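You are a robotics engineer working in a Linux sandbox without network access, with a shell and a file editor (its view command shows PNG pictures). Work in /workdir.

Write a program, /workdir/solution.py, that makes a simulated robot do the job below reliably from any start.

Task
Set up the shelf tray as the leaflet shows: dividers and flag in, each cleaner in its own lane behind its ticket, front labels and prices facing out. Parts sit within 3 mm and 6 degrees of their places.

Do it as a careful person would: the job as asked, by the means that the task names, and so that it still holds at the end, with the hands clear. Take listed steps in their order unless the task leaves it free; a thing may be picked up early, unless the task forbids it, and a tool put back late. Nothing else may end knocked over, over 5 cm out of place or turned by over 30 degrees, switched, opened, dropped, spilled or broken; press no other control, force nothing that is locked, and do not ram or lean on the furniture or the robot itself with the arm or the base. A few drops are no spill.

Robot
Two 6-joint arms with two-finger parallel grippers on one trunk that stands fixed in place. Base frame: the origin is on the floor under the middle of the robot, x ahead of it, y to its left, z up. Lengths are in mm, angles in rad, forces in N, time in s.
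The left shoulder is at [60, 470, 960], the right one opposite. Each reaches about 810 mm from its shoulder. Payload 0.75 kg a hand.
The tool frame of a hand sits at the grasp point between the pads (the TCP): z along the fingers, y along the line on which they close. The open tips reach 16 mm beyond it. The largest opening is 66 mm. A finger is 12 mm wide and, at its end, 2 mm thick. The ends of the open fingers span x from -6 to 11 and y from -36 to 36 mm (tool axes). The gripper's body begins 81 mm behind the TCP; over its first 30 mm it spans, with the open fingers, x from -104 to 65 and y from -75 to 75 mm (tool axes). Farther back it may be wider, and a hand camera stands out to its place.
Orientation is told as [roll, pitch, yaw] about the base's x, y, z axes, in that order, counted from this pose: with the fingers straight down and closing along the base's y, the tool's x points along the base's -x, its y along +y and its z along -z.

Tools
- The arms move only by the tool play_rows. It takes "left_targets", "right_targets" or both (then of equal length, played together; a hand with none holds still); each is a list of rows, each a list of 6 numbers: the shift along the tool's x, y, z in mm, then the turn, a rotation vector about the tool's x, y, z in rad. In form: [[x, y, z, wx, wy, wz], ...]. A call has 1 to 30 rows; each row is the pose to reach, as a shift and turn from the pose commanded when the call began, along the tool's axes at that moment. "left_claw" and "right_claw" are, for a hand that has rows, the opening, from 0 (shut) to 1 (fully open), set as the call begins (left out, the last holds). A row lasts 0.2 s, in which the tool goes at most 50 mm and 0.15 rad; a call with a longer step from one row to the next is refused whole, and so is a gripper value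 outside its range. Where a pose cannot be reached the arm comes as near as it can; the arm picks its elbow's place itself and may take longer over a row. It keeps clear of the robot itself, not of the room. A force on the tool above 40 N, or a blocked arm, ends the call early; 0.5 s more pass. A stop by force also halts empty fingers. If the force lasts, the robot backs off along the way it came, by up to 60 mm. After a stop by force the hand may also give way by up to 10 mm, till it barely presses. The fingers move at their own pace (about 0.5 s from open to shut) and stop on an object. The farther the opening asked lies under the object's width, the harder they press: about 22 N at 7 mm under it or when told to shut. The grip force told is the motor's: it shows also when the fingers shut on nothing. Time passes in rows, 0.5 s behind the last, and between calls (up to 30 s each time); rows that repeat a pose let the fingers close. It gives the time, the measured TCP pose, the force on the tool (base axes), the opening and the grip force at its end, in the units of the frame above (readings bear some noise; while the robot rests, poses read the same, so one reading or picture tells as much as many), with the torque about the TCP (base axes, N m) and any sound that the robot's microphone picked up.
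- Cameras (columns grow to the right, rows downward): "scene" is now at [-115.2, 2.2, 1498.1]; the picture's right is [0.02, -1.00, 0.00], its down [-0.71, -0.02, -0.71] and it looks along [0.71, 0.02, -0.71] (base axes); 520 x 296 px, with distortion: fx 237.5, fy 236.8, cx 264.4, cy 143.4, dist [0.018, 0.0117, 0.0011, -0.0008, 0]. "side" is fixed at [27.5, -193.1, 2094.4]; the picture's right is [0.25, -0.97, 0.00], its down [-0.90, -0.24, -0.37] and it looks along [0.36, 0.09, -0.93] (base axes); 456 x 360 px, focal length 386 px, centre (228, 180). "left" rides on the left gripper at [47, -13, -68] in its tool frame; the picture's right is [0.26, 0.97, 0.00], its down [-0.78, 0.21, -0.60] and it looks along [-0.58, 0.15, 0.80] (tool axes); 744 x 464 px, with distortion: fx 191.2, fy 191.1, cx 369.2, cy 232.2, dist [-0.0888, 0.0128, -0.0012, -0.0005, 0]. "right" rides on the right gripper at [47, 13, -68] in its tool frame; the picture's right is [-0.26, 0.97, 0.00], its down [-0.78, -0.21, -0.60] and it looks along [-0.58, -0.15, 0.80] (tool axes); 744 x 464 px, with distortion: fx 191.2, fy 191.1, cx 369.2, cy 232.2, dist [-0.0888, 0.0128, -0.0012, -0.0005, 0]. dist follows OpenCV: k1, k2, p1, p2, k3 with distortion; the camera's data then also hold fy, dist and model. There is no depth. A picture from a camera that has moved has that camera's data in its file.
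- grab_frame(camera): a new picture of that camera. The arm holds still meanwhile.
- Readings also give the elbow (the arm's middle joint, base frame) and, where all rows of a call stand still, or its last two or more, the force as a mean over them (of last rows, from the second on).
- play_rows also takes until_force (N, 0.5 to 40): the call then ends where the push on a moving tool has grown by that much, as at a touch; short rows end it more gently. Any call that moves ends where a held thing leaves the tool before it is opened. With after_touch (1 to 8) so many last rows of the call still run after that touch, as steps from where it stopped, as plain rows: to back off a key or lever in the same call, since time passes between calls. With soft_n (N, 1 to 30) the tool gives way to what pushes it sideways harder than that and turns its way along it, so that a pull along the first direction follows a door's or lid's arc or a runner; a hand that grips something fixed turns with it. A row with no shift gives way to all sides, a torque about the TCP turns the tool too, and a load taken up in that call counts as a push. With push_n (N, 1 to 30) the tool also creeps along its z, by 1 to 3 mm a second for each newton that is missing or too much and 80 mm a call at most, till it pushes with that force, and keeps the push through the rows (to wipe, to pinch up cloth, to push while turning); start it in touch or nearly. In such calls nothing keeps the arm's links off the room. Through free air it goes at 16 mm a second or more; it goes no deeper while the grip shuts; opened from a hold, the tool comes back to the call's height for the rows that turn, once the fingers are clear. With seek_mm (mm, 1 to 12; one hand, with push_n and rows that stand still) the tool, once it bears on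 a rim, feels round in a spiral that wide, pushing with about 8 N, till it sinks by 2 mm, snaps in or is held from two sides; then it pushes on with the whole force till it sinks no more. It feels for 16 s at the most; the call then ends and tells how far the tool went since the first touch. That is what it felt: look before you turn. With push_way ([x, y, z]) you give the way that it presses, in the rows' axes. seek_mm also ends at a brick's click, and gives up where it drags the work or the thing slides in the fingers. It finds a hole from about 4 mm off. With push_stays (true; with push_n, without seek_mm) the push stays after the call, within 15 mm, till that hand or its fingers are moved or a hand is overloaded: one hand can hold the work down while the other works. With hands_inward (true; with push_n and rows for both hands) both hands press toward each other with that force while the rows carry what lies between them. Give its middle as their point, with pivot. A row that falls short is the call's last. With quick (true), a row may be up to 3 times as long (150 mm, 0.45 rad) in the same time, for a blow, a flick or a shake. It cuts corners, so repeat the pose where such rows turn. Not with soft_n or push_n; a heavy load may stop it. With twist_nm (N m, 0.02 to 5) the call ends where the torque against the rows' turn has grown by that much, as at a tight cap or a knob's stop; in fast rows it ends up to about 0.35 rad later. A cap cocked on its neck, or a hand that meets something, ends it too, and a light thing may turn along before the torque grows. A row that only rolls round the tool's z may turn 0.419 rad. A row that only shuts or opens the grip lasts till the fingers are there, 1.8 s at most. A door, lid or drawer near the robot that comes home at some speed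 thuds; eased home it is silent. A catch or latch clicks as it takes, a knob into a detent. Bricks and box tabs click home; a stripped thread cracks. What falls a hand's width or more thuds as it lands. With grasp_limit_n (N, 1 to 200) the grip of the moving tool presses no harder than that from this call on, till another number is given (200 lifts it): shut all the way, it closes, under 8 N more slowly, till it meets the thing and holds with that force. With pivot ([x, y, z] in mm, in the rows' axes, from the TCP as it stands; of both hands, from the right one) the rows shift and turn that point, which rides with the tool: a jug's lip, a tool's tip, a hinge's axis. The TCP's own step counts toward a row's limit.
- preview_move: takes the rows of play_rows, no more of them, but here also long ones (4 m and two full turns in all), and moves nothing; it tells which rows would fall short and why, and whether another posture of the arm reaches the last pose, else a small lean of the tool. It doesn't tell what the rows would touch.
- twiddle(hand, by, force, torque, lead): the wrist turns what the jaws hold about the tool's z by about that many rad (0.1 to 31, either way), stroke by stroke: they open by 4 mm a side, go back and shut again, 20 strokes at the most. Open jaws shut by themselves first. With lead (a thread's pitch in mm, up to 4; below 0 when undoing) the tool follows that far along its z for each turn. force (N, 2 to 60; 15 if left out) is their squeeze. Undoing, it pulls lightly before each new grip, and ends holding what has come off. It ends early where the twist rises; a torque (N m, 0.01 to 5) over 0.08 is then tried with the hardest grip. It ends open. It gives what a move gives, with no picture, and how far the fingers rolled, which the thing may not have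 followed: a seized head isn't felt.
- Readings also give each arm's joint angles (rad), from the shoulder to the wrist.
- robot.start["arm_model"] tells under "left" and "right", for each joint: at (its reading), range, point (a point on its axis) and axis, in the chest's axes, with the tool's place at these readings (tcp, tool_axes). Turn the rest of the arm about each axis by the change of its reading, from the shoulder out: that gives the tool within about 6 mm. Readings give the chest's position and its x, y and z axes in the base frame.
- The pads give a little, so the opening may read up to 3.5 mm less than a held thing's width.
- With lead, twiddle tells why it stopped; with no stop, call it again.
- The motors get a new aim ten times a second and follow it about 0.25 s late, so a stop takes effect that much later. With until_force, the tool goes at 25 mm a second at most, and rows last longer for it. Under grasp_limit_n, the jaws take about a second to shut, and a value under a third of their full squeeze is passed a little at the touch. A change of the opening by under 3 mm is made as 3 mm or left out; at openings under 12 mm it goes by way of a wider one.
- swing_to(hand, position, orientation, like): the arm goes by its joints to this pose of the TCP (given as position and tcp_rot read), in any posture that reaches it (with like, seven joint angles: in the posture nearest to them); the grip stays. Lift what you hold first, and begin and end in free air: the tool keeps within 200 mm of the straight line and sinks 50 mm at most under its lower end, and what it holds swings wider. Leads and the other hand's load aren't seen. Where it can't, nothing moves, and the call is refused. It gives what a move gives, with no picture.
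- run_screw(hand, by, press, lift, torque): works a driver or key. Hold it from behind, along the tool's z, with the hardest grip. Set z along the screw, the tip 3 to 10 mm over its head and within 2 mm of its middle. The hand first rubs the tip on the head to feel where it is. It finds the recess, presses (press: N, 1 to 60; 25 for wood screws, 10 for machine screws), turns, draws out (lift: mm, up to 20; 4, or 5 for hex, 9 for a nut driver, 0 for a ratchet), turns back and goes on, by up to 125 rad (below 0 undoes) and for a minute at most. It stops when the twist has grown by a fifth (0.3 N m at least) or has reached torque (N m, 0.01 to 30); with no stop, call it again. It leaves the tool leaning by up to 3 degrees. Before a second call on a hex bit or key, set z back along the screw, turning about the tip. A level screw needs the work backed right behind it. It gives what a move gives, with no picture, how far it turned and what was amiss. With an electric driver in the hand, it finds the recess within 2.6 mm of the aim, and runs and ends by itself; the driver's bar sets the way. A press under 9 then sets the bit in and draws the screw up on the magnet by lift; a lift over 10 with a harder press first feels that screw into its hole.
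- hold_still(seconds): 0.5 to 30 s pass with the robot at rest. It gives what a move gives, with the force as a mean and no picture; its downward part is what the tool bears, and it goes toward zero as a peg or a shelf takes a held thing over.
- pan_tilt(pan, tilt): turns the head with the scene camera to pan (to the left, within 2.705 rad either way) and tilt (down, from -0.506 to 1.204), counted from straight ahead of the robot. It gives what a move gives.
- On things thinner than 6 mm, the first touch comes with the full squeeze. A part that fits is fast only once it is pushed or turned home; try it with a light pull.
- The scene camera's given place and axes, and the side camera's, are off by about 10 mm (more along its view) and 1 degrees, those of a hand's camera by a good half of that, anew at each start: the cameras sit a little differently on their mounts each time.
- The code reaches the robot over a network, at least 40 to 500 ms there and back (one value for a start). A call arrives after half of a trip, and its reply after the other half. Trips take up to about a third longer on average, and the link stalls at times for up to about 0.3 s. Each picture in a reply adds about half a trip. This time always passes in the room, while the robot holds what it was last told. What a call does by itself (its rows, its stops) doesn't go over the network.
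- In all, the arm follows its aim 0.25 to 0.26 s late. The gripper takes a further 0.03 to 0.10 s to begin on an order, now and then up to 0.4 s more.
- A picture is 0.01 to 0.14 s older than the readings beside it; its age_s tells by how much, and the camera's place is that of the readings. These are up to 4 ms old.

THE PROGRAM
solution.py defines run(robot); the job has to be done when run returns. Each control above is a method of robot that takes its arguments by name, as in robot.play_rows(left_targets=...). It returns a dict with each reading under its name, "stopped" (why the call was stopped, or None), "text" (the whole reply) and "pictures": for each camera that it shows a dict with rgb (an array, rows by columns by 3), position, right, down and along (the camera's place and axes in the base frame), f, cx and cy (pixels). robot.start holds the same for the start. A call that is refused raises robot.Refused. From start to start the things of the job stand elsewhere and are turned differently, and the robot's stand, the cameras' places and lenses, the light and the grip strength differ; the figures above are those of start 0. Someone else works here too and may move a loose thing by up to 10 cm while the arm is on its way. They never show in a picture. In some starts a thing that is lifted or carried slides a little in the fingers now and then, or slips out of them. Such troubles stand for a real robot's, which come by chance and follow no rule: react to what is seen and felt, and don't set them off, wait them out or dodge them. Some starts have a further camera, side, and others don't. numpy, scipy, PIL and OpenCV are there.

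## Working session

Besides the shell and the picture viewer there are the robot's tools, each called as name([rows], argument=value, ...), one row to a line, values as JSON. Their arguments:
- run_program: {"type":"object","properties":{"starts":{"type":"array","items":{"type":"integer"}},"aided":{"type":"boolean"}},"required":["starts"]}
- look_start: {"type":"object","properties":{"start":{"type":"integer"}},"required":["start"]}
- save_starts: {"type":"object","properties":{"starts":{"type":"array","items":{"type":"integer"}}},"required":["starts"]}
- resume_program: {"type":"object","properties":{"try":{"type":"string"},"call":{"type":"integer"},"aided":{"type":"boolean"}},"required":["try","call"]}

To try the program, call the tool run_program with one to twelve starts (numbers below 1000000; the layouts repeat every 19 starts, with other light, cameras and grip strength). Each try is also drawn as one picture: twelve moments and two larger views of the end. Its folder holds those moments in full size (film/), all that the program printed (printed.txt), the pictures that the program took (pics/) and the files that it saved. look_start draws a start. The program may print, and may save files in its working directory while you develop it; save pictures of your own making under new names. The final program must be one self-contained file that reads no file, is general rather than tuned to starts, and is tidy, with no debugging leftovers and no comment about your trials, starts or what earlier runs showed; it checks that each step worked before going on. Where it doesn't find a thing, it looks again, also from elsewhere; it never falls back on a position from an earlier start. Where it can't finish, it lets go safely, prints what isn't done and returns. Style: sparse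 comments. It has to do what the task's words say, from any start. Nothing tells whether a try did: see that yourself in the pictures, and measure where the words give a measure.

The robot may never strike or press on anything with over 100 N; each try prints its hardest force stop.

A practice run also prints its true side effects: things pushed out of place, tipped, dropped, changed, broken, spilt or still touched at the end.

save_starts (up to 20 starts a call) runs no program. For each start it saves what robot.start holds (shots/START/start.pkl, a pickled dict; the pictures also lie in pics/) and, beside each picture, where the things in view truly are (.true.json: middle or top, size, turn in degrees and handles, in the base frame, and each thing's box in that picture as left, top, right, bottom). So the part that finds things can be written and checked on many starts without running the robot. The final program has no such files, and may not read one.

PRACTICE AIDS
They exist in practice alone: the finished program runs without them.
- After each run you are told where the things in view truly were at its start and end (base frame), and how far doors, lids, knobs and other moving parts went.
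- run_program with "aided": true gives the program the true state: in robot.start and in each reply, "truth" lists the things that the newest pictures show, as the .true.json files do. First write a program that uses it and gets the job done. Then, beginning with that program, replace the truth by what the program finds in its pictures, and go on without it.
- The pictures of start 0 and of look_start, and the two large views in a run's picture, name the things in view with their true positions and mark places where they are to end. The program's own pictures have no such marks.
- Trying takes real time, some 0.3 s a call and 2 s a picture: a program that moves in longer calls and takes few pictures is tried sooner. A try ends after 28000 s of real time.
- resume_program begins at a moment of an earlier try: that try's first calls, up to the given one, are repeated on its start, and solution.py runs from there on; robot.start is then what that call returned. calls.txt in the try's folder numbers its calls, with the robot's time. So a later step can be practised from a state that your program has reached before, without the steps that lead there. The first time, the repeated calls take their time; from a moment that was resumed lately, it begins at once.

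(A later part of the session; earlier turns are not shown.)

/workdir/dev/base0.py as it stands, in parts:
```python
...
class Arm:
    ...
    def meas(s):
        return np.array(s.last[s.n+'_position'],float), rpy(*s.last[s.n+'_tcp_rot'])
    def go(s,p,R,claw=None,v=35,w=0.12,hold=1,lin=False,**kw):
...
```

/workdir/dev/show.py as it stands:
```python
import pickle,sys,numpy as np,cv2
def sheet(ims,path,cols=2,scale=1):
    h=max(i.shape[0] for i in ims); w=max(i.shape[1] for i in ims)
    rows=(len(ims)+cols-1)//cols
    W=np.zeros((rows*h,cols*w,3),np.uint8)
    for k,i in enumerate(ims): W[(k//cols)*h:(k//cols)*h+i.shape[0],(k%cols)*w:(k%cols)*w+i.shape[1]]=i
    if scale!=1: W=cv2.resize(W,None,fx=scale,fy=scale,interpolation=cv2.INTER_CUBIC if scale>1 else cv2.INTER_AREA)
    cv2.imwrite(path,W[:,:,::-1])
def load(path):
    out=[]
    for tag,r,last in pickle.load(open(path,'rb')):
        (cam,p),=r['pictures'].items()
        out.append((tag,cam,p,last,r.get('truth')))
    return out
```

View /workdir/tmp/a.png

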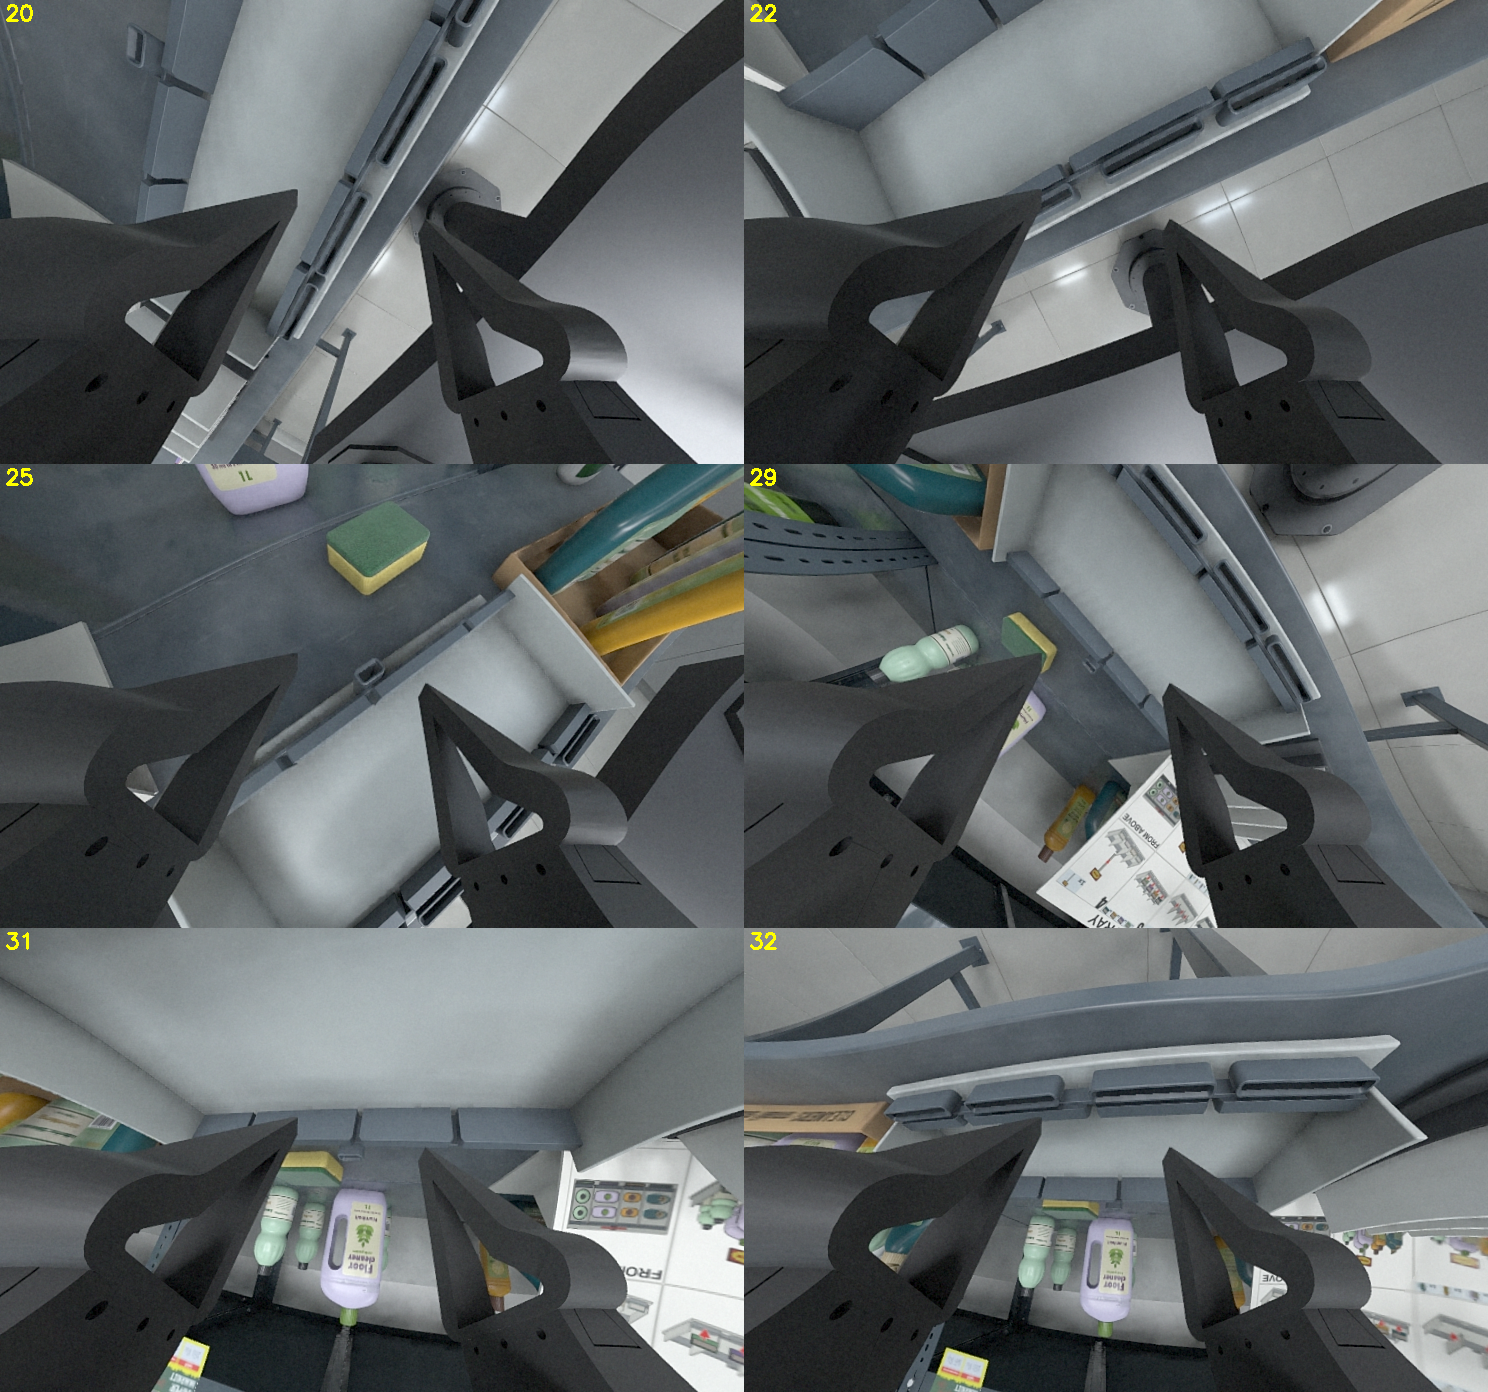

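View /workdir/tmp/b.png

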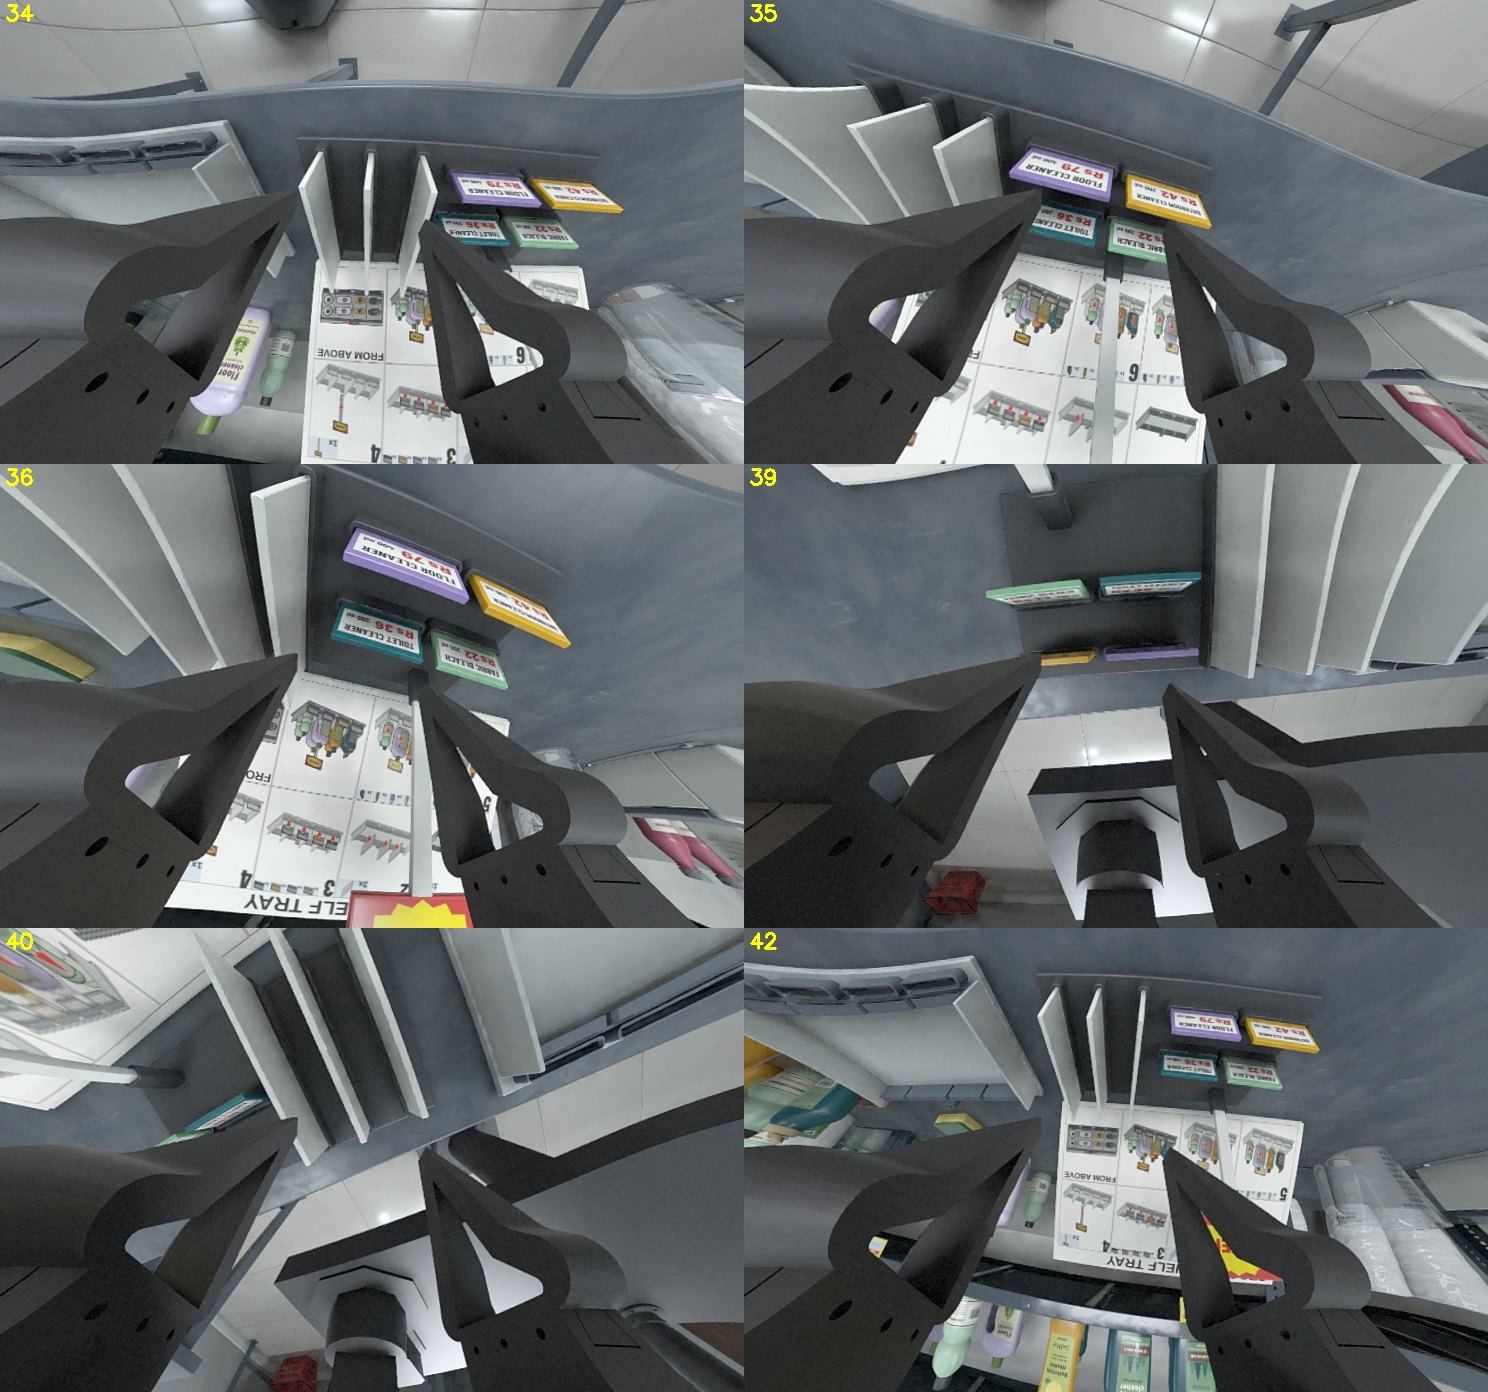

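```bash
cd /workdir; python3 - <<'E'
import sys; sys.path.insert(0,'dev')
from show import *
L=load('runs/005_start5/log.pkl')
out=[]
for i in (45,46):
    p=L[i][2]
    K=np.array([[p['f'],0,p['cx']],[0,p['fy'],p['cy']],[0,0,1]])
    K2=np.array([[600,0,500],[0,600,700],[0,0,1.]])
    m=cv2.initUndistortRectifyMap(K,p['dist'],None,K2,(1000,700),cv2.CV_32FC1)
    im=cv2.remap(p['rgb'],*m,cv2.INTER_CUBIC); out.append(im[:500,:760]); np.save(f'tmp/leaf{i}.npy',im)
sheet(out,'tmp/a.png',2)
E
```

```text
(no output)
```

View /workdir/tmp/a.png

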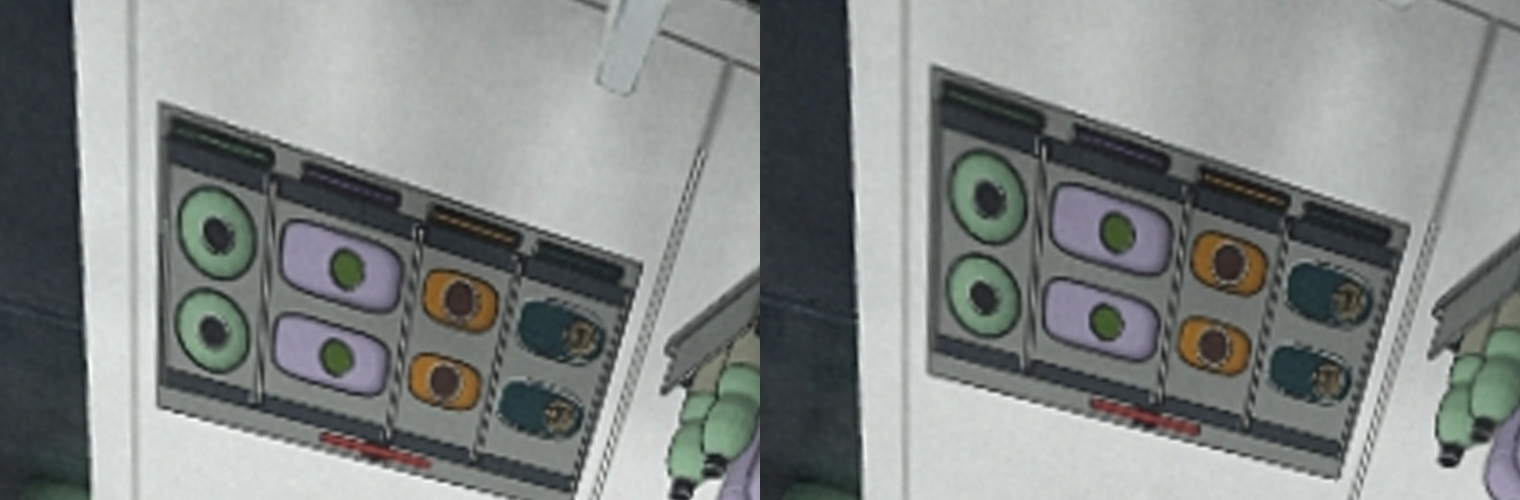

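```bash
cd /workdir; python3 - <<'E'
import sys; sys.path.insert(0,'dev')
from show import *
im=np.load('tmp/leaf46.npy')
src=np.float32([[931-760,65],[1411-760,226],[1341-760,480],[928-760,373]])
S=4;M=10
def px(u,v): return [(167.5+M-v)*S,(91+M-u)*S]
dst=np.float32([px(-91,-167.5),px(-91,167.5),px(91,167.5),px(91,-167.5)])
W=cv2.warpPerspective(im,cv2.getPerspectiveTransform(src,dst),(355*S,202*S),flags=cv2.INTER_CUBIC)
W=(255*(W/255.)**0.7).astype(np.uint8)
for v in range(-160,161,20):
    x=int(px(0,v)[0]); cv2.line(W,(x,0),(x,14),(255,0,0),1); cv2.putText(W,str(v),(x-14,28),0,0.45,(255,0,0),1)
    for u in range(-80,81,20): cv2.circle(W,(x,int(px(u,0)[1])),1,(255,255,0),-1)
for u in range(-80,81,20):
    y=int(px(u,0)[1]); cv2.putText(W,str(u),(2,y+5),0,0.45,(255,0,0),1)
sheet([W],'tmp/a.png',1)
hsv=cv2.cvtColor(W,cv2.COLOR_RGB2HSV)
for nm,m in dict(green=(hsv[...,0]>50)&(hsv[...,0]<80)&(hsv[...,1]>35)&(hsv[...,2]>110),purple=(hsv[...,0]>115)&(hsv[...,0]<145)&(hsv[...,1]>20)&(hsv[...,2]>120),orange=(hsv[...,0]>8)&(hsv[...,0]<25)&(hsv[...,1]>120),teal=(hsv[...,0]>85)&(hsv[...,0]<105)&(hsv[...,1]>70)).items():
    n,lab,st,c=cv2.connectedComponentsWithStats(m.astype(np.uint8))
    for k in range(1,n):
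        if st[k,4]>3000:
            x,y,w,h=st[k,:4]; print(nm,'u',91+M-(y+h/2)/S,'v',167.5+M-(x+w/2)/S,w/S,h/S)
E
```

```text
green u 20.375 v -129.625 41.75 28.75
green u -30.125 v -130.5 46.0 45.75
purple u 24.125 v -44.625 81.75 38.75
purple u -32.75 v -44.875 81.25 39.5
orange u 20.0 v 22.375 13.75 29.0
orange u -34.875 v 22.75 15.5 26.75
teal u 19.375 v 105.0 32.5 26.75
teal u -35.125 v 105.875 35.25 28.25
```

View /workdir/tmp/a.png

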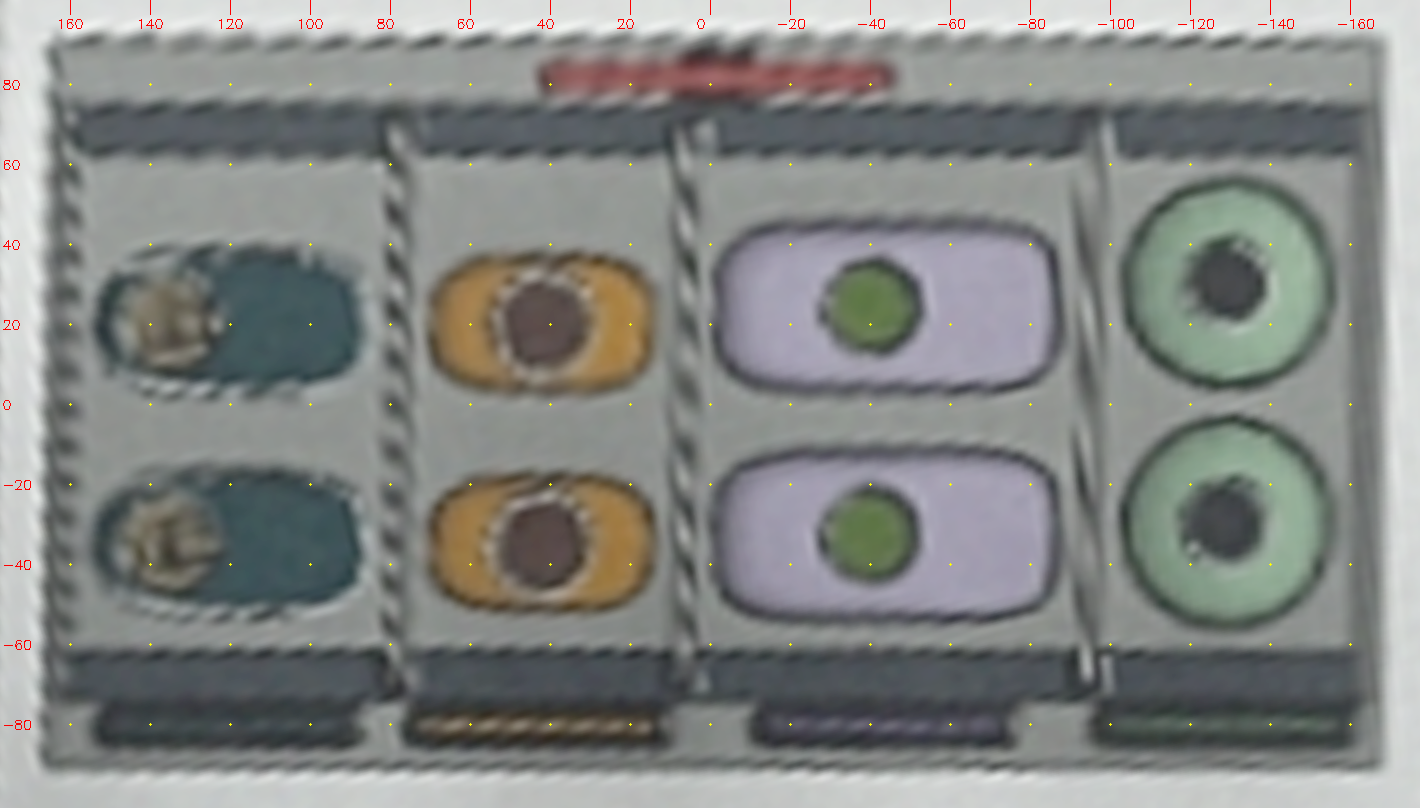

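```bash
cd /workdir; python3 - <<'E'
import sys; sys.path.insert(0,'dev')
from show import *
L=load('runs/005_start5/log.pkl')
def crop(i,x0,y0,w=150,h=100,s=5):
    im=L[i][2]['rgb'][y0:y0+h,x0:x0+w].astype(float)
    im=(255*np.clip(im/190.,0,1)**0.7).astype(np.uint8)
    return cv2.resize(im,None,fx=s,fy=s,interpolation=cv2.INTER_CUBIC)
sheet([crop(20,100,10),crop(25,310,165),crop(31,320,165),crop(32,420,115),crop(22,300,110),crop(20,310,90)],'tmp/a.png',2)
E
```

```text
(no output)
```

View /workdir/tmp/a.png

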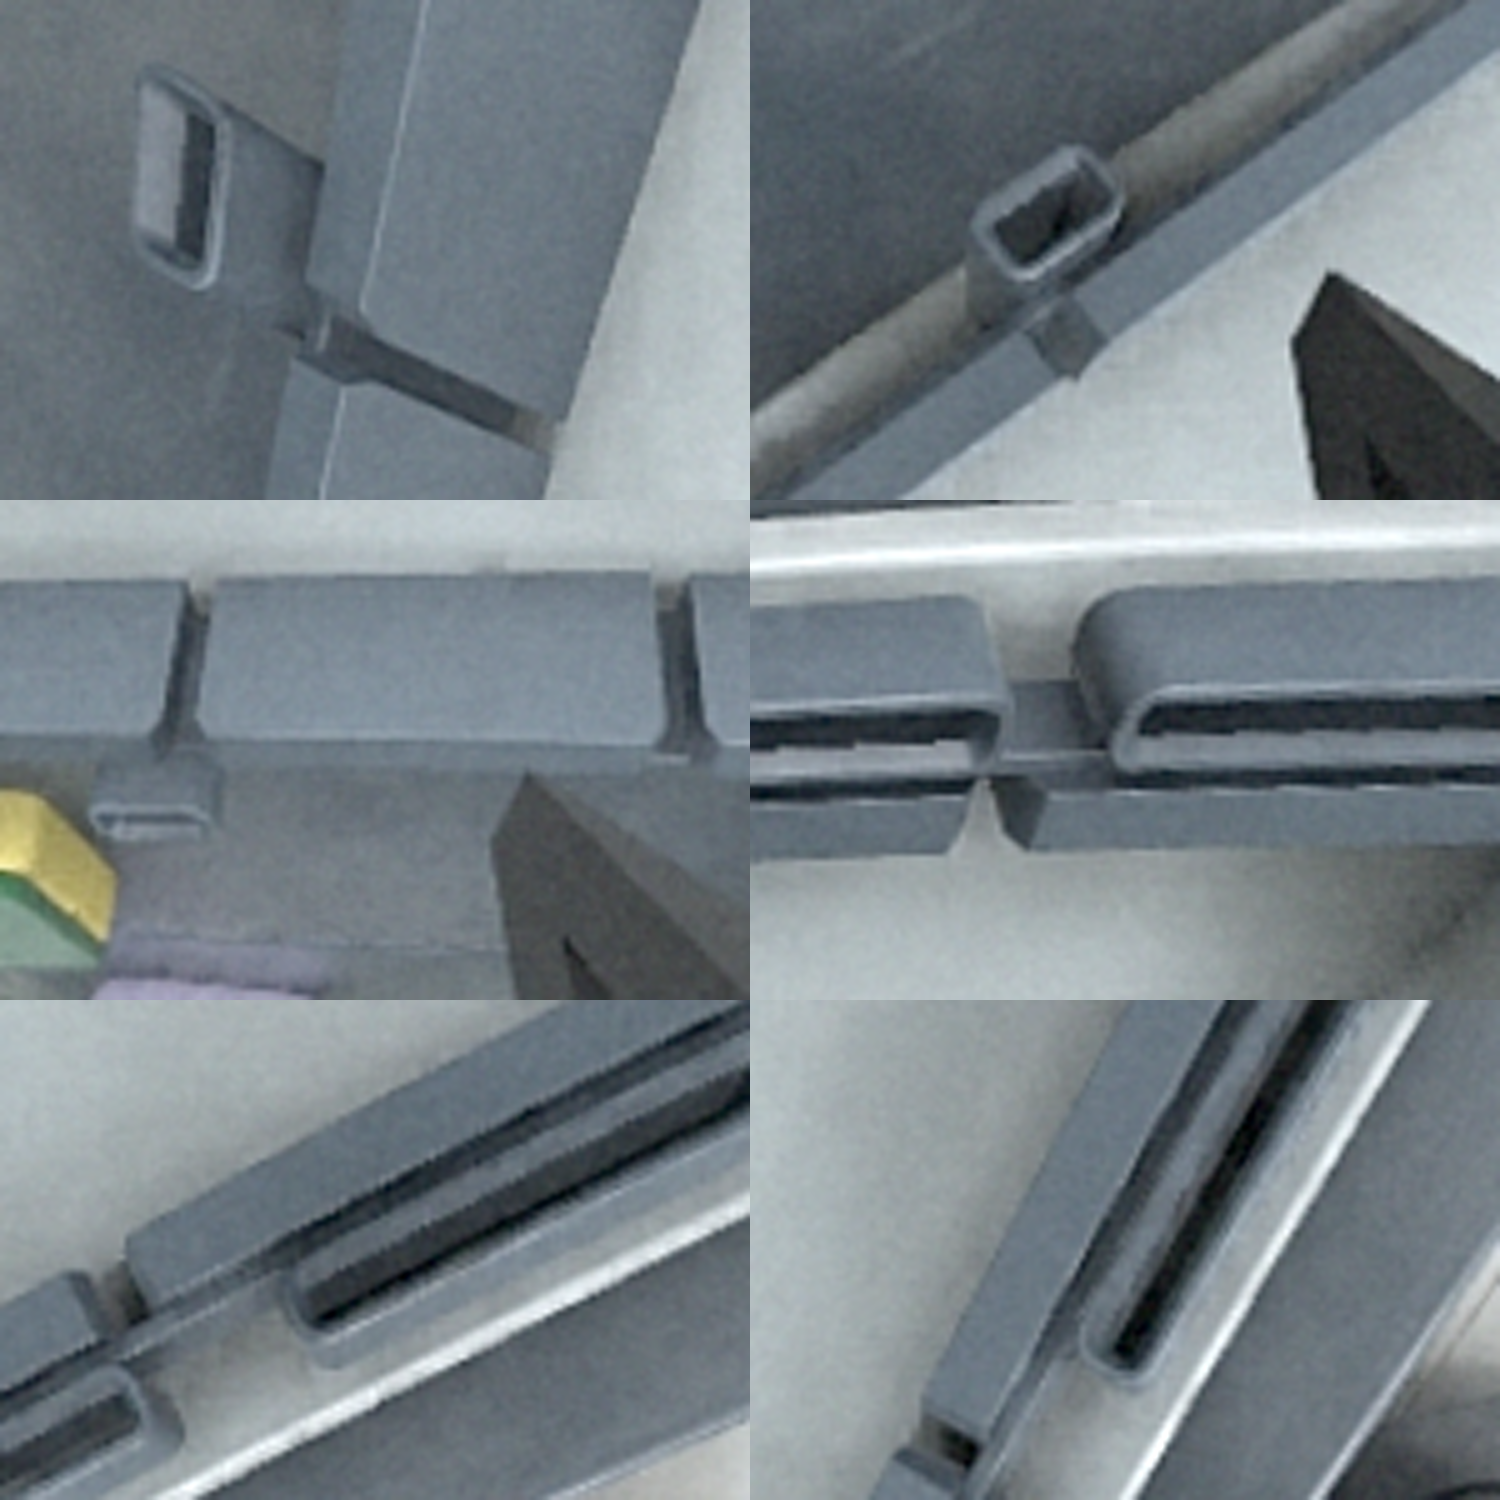

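```bash
cd /workdir; mkdir -p src; cat > src/a_geom.py <<'E'
import base64
import zlib

import cv2
import numpy as np
from scipy.ndimage import gaussian_filter1d, maximum_filter1d

rad = np.radians
UP = np.array([0., 0., 1.])
RNG = np.random.default_rng(1)


# ---------------------------------------------------------------- geometry

def rot(v):
    return cv2.Rodrigues(np.asarray(v, float))[0]


def rotvec(R):
    w = np.array([R[2, 1] - R[1, 2], R[0, 2] - R[2, 0], R[1, 0] - R[0, 1]]) / 2
    s, c = np.linalg.norm(w), (np.trace(R) - 1) / 2
    if s < 1e-6:
        return w if c > 0 else cv2.Rodrigues(np.ascontiguousarray(R))[0].ravel()
    return w * np.arctan2(s, c) / s


def rx(a):
    c, s = np.cos(a), np.sin(a)
    return np.array([[1, 0, 0], [0, c, -s], [0, s, c]])


def ry(a):
    c, s = np.cos(a), np.sin(a)
    return np.array([[c, 0, s], [0, 1, 0], [-s, 0, c]])


def rz(a):
    c, s = np.cos(a), np.sin(a)
    return np.array([[c, -s, 0], [s, c, 0], [0, 0, 1]])


def frame(p=(0, 0, 0), R=None):
    T = np.eye(4)
    T[:3, 3] = p
    if R is not None:
        T[:3, :3] = R
    return T


def inv(T):
    return frame(-T[:3, :3].T @ T[:3, 3], T[:3, :3].T)


def put(T, P):
    return np.asarray(P, float) @ T[:3, :3].T + T[:3, 3]


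def step(x):
    return frame(x[:3], rot(x[3:6]))


def unstep(T):
    return np.r_[T[:3, 3], rotvec(T[:3, :3])]


def unit(v):
    return v / np.maximum(np.linalg.norm(v, axis=-1, keepdims=True), 1e-12)


def wrap(a):
    return (a + np.pi) % (2 * np.pi) - np.pi


def heading(T):
    return np.arctan2(T[1, 0] - T[0, 1], T[0, 0] + T[1, 1])


def lean(T):
    return np.arccos(np.clip(T[2, 2], -1, 1))


def upright(x, y, z, yaw):
    return frame((x, y, z), rz(yaw))


def shifted(T, d):
    return frame(d) @ T


def twist_rows(T, P, g):
    """Change of g.P for a small step of frame T, told in T's own axes."""
    gl = g @ T[:3, :3]
    return np.hstack([gl, np.cross(put(inv(T), P), gl)])
E
cat > dev/eng0.py <<'E'
import sys; sys.path.insert(0,'/workdir/dev')
exec(open('/workdir/src/a_geom.py').read())
from show import *
import json,glob
np.set_printoptions(precision=2,suppress=True,linewidth=170)
R0=np.diag([-1.,1,-1])
def tool_of(r,side):
    a=r[side+'_tcp_rot']; return frame(r[side+'_position'],rz(a[2])@ry(a[1])@rx(a[0])@R0)
class Shot:
    def __init__(s,pic):
        s.rgb=np.ascontiguousarray(pic['rgb']); s.h,s.w=s.rgb.shape[:2]
        s.f=np.array([pic['f'],pic.get('fy',pic['f'])]); s.c=np.array([pic['cx'],pic['cy']])-0.0
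        s.k=np.array(pic.get('dist',np.zeros(5)),float)
        U,_,V=np.linalg.svd(np.array([pic['right'],pic['down'],pic['along']]).T)
        s.T=frame(pic['position'],U@V); s.told=s.T.copy()
        s.col=cv2.GaussianBlur(s.rgb.astype(np.float32),(0,0),0.6); s.grey=s.col.mean(2)
        s.mask=np.zeros((s.h,s.w),np.uint8)
    def pixel(s,P):
        C=put(inv(s.T),P); z=np.maximum(C[...,2],1e-3)
        x,y=np.clip(C[...,0]/z,-6,6),np.clip(C[...,1]/z,-6,6); r=x*x+y*y; k1,k2,p1,p2,k3=s.k
        d=1+r*(k1+r*(k2+r*k3))
        uv=np.stack([x*d+2*p1*x*y+p2*(r+2*x*x),y*d+p1*(r+2*y*y)+2*p2*x*y],-1)*s.f+s.c
        uv[C[...,2]<5]=-1e4
        return uv
    def rays(s,uv):
        K=np.array([[s.f[0],0,s.c[0]],[0,s.f[1],s.c[1]],[0,0,1]])
        n=cv2.undistortPointsIter(np.asarray(uv,float).reshape(-1,1,2),K,s.k,None,None,(3,40,1e-6)).reshape(-1,2)
        return unit(np.c_[n,np.ones(len(n))])@s.T[:3,:3].T
    def inside(s,uv,m=3):
        ok=(uv[:,0]>m)&(uv[:,0]<s.w-1-m)&(uv[:,1]>m)&(uv[:,1]<s.h-1-m)
        i=np.where(ok[:,None],uv,0).round().astype(int)
        return ok&(s.mask[i[:,1],i[:,0]]==0)
    def normals(s,P,D):
        uv=s.pixel(P); J=np.stack([s.pixel(P+e*.01)-uv for e in np.eye(3)],-1)/.01
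        t=unit(np.einsum('nij,nj->ni',J,D)); n=np.c_[-t[:,1],t[:,0]]
        return uv,n,np.einsum('ni,nij->nj',n,J)
    def profiles(s,uv,n,R,img=None,st=0.5,along=(-1.5,0,1.5)):
        img=s.grey if img is None else img
        d=np.arange(-R,R+st/2,st); t=np.c_[n[:,1],-n[:,0]]; out=0
        for a in along:
            X=(uv[:,None]+d[None,:,None]*n[:,None]+a*t[:,None]).astype(np.float32)
            out=out+cv2.remap(img,X[...,0],X[...,1],cv2.INTER_LINEAR,borderMode=cv2.BORDER_REPLICATE)
        return d,out/len(along)
def cast(o,dirs,B):
    """B: n x 6 boxes lo,hi ; returns dist, box, axis"""
    with np.errstate(divide='ignore',invalid='ignore'):
        iv=1/np.where(np.abs(dirs)<1e-9,1e-9,dirs)
    a=(B[None,:,:3]-o)*iv[:,None]; b=(B[None,:,3:6]-o)*iv[:,None]
    lo=np.minimum(a,b); t0=lo.max(2); t1=np.maximum(a,b).min(2)
    t0=np.where((t0<t1)&(t0>0),t0,np.inf); k=t0.argmin(1); i=np.arange(len(k))
    return t0[i,k],k,lo[i,k].argmax(1)
def box_samples(B,sp):
    """returns box index, weights w (n x 3: position = lo+(hi-lo)*w), axis"""
    K,W,A=[],[],[]
    for k,b in enumerate(B):
        for ax in range(3):
            L=b[3+ax]-b[ax]
            if L<6: continue
            n=max(1,int((L-4)/sp)); s=(2+(np.arange(n)+.5)*(L-4)/n)/L
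            for i in (0,1):
                for j in (0,1):
                    w=np.zeros((n,3)); w[:,ax]=s; w[:,(ax+1)%3]=i; w[:,(ax+2)%3]=j
                    K+=[k]*n; W.append(w); A+=[ax]*n
    return np.array(K),np.vstack(W),np.array(A)
def box_edges(s,B,sp,bg=0.25,creases=False):
    K,W,A=box_samples(B,sp); P=B[K,:3]+(B[K,3:6]-B[K,:3])*W; D=np.eye(3)[A]
    ok=s.inside(s.pixel(P)); K,W,P,D=K[ok],W[ok],P[ok],D[ok]
    uv,n,g=s.normals(P,D); o=s.T[:3,3]; dist=np.linalg.norm(P-o,axis=1)
    e=g/(g*g).sum(1,keepdims=True); sh=[];own=[];ax=[];ts=[]
    for sg in (-1,1):
        t,k,a=cast(o,unit(P+sg*0.4*unit(e)-o),B); sh.append(np.where(np.isfinite(t),B[k,6],bg)); own.append((k==K)&np.isfinite(t)); ax.append(a); ts.append(t)
    t,k,a=cast(o,unit(P-o),B+np.r_[.05,.05,.05,-.05,-.05,-.05,0])
    vis=(t>dist-0.6)&(own[0]|own[1])
    pol=np.sign(sh[1]-sh[0])*(np.abs(sh[1]-sh[0])>0.15)
    for sg,ref in ((-1,sh[0]),(1,sh[1])):
        t,k,a=cast(o,unit(P+sg*2.0*e-o),B); vis&=np.abs(np.where(np.isfinite(t),B[k,6],bg)-ref)<0.15
    ok=vis&((pol!=0)|(creases&own[0]&own[1]&(ax[0]!=ax[1])))
    return K[ok],W[ok],P[ok],uv[ok],n[ok],g[ok],pol[ok]
def slope(prof,pol,st=0.5,sig=1.0):
    G=gaussian_filter1d(prof,sig,axis=1,order=1)/st
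    return np.where(pol[:,None]==0,np.abs(G),G*pol[:,None])
def peaks(d,G,at=0,sig=3):
    W=G*np.exp(-0.5*((d[None]-np.reshape(at,(-1,1)))/sig)**2)
    W[:,1:-1]*=(G[:,1:-1]>=G[:,:-2])&(G[:,1:-1]>=G[:,2:])
    k=W[:,1:-1].argmax(1)+1; i=np.arange(len(k)); a,b,c=G[i,k-1],G[i,k],G[i,k+1]
    return d[k]+(d[1]-d[0])*np.clip(0.5*(a-c)/np.minimum(a-2*b+c,-1e-6),-1,1),np.where(W[i,k]>0,b,0)
def sweep(d,S,J,sd,n=1500,rounds=7):
    """most likely step x (prior sd) for scores S[i](J[i].x)"""
    mu=np.zeros(len(sd)); L=np.diag(sd); st=d[1]-d[0]; rows=np.arange(len(S))[None]*S.shape[1]; best=mu
    for r in range(rounds):
        spread=np.sqrt(((J@L)**2).sum(1).mean())
        w=max(spread/5,0.6)/st
        Sb=gaussian_filter1d(maximum_filter1d(S,int(w)*2+1,axis=1),w*.7,axis=1); Sb[:,0]=Sb[:,-1]=Sb.mean(1)
        X=mu+RNG.standard_normal((n,len(sd)))@L.T; X[0]=best
        k=np.clip(((X@J.T).astype(np.float32)-d[0])/st+.5,0,len(d)-1).astype(np.int32)
        sc=Sb.ravel()[k+rows].mean(1)-0.002*((X/sd)**2).sum(1)
        o=np.argsort(-sc)[:n//25]; best=X[o[0]]; mu=X[o].mean(0)
        L=np.linalg.cholesky(np.cov(X[o].T)*1.3+0.03*L@L.T)
    return mu,sc[o[0]]
def draw(s,uv,col,S=2,im=None):
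    if im is None: im=cv2.resize((255*(s.rgb/255.)**.7).astype(np.uint8),None,fx=S,fy=S,interpolation=cv2.INTER_CUBIC)
    for p in uv: cv2.circle(im,(int((p[0]+.5)*S*16-8),int((p[1]+.5)*S*16-8)),14,col,-1,cv2.LINE_AA,4)
    return im
E
cat > dev/tray_ba.py <<'E'
exec(open('/workdir/dev/eng0.py').read())
from scipy.optimize import least_squares
th0=dict(bu=91,bv=167.5,bz=5,wu=74,wi=162.5,wo=166.5,wz=57,ri=62,ro=74,fz=27,kz=35,d1=78.5,d2=7,d3=-96,sw=2.5,pu=80,pt=5,pw=33,pz=25,p1=120,p2=43,p3=-44,p4=-129.5,su=82.5,st=6,sv=9,sz=45)
def model(t):
    B=[[-t['bu'],-t['bv'],0,t['bu'],t['bv'],t['bz'],.8]]
    for sg in (-1,1):
        v=sorted([sg*t['wi'],sg*t['wo']]); B.append([-t['wu'],v[0],t['bz'],t['wu'],v[1],t['wz'],.8])
        u=sorted([sg*t['ri'],sg*t['ro']]); cuts=[t['wi']+t['sw'],t['d1'],t['d2'],t['d3'],-t['wi']-t['sw']]
        z=t['kz'] if sg>0 else t['fz']
        for a,b in zip(cuts,cuts[1:]): B.append([u[0],b+t['sw'],t['bz'],u[1],a-t['sw'],z,.35])
        u=sorted([sg*(t['ro']-2),sg*t['ro']]); B.append([u[0],-t['wi'],t['bz'],u[1],t['wi'],z-.01,.35])
    for k in '1234': B.append([-t['pu']-t['pt'],t['p'+k]-t['pw'],t['bz'],-t['pu']+t['pt'],t['p'+k]+t['pw'],t['pz'],.35])
    B.append([t['su']-t['st'],-t['sv'],t['bz'],t['su']+t['st'],t['sv'],t['sz'],.35])
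    return np.array(B,float)
def locate(s,B,plan=((40,8,.05),(16,4,.02),(6,1.5,.006))):
    for R,st,sr in plan:
        K,W,P,uv,n,g,pol=box_edges(s,B,8 if R>10 else 5)
        d,pr=s.profiles(uv,n,R); S=np.tanh(np.clip(slope(pr,pol,sig=2),-3,None)/10)
        x,sc=sweep(d,S,-twist_rows(s.T,P,g),np.r_[[st]*3,[sr]*3]); s.T=s.T@step(x)
    return sc
if __name__=='__main__':
  SH=[]
  for run,idx,c in (('005_start5',range(19,34),(435,37,2)),('004_start0',(1,2,3,6,7),(494,-1,3))):
    L=load(f'runs/{run}/log.pkl'); Tt=upright(c[0],c[1],876,rad(c[2]))
    op=[l[2]['rgb'].mean(2) for l in L if l[1]=='left' and l[3]['left_finger_gap']>65]
    m=(np.percentile(op,90,axis=0)<95).astype(np.uint8); m[:170]=0
    m=cv2.dilate(cv2.morphologyEx(m,cv2.MORPH_CLOSE,np.ones((15,15))),np.ones((11,11)))
    for i in idx:
        s=Shot(L[i][2]); s.T=inv(Tt)@s.T; s.told=s.T.copy(); s.mask=m; s.run=run; s.i=i
        sc=locate(s,model(th0)); e=unstep(inv(s.told)@s.T); print(run,i,round(sc,2),e[:3],np.degrees(e[3:])); SH.append(s)
  pickle.dump([(s.run,s.i,s.T,s.mask) for s in SH],open('tmp/tray_init.pkl','wb'))
  B=model(th0); sheet([draw(s,box_edges(s,B,4)[3],(255,0,0),1) for s in SH],'tmp/a.png',4,.55)
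E
time python3 dev/tray_ba.py
```

```text
005_start5 19 0.62 [ 9.85 -3.82 12.66] [ 0.17 -2.63  0.01]
005_start5 20 0.76 [-3.37 -5.81  1.43] [-2.84  1.07  1.5 ]
005_start5 21 0.8 [-1.12 -6.44  3.66] [-2.04  0.17  1.  ]
005_start5 22 0.65 [ -1.78 -10.57  -0.36] [-2.91  0.09  0.94]
005_start5 23 0.52 [ 1.41 -4.14 -1.91] [-2.09  0.1   0.74]
005_start5 24 0.63 [ 4.14 -7.34  2.43] [-1.54 -0.37  0.7 ]
005_start5 25 0.67 [ 5.08 -2.47  0.74] [-0.31 -0.93  0.64]
005_start5 26 0.56 [ 1.34 -6.3   1.82] [-1.37 -0.02  0.83]
005_start5 27 0.52 [ 0.23  1.29 -0.52] [-0.47 -0.01  0.92]
005_start5 28 0.57 [10.14 -5.79  7.66] [-0.49 -0.79  0.65]
005_start5 29 0.66 [ 12.09 -12.39   3.41] [-0.65 -1.23  0.6 ]
005_start5 30 0.68 [ 9.77 -7.39 -0.75] [ 0.42 -0.28  0.43]
005_start5 31 0.61 [ -0.3  -11.56   6.31] [ 0.  -2.7  0.8]
005_start5 32 0.7 [ 6.78  1.64 -0.16] [2.52 0.67 1.34]
005_start5 33 0.7 [ 7.75 -9.77 -0.76] [ 0.1  -0.05  0.84]
004_start0 1 0.66 [-3.41 -1.72 -7.73] [-0.16  1.99 -0.49]
004_start0 2 0.69 [ 1.49 -5.38 -8.59] [-0.89  1.06 -0.97]
004_start0 3 0.67 [  2.    -0.46 -10.12] [-0.09  1.59 -0.69]
004_start0 6 0.57 [ 6.84 -6.06 -9.92] [-0.94  0.03 -0.5 ]
004_start0 7 0.79 [-2.42 -2.24 -3.19] [-0.1   2.42  0.36]
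real	0m5.062s
user	0m6.538s
sys	0m0.589s
```

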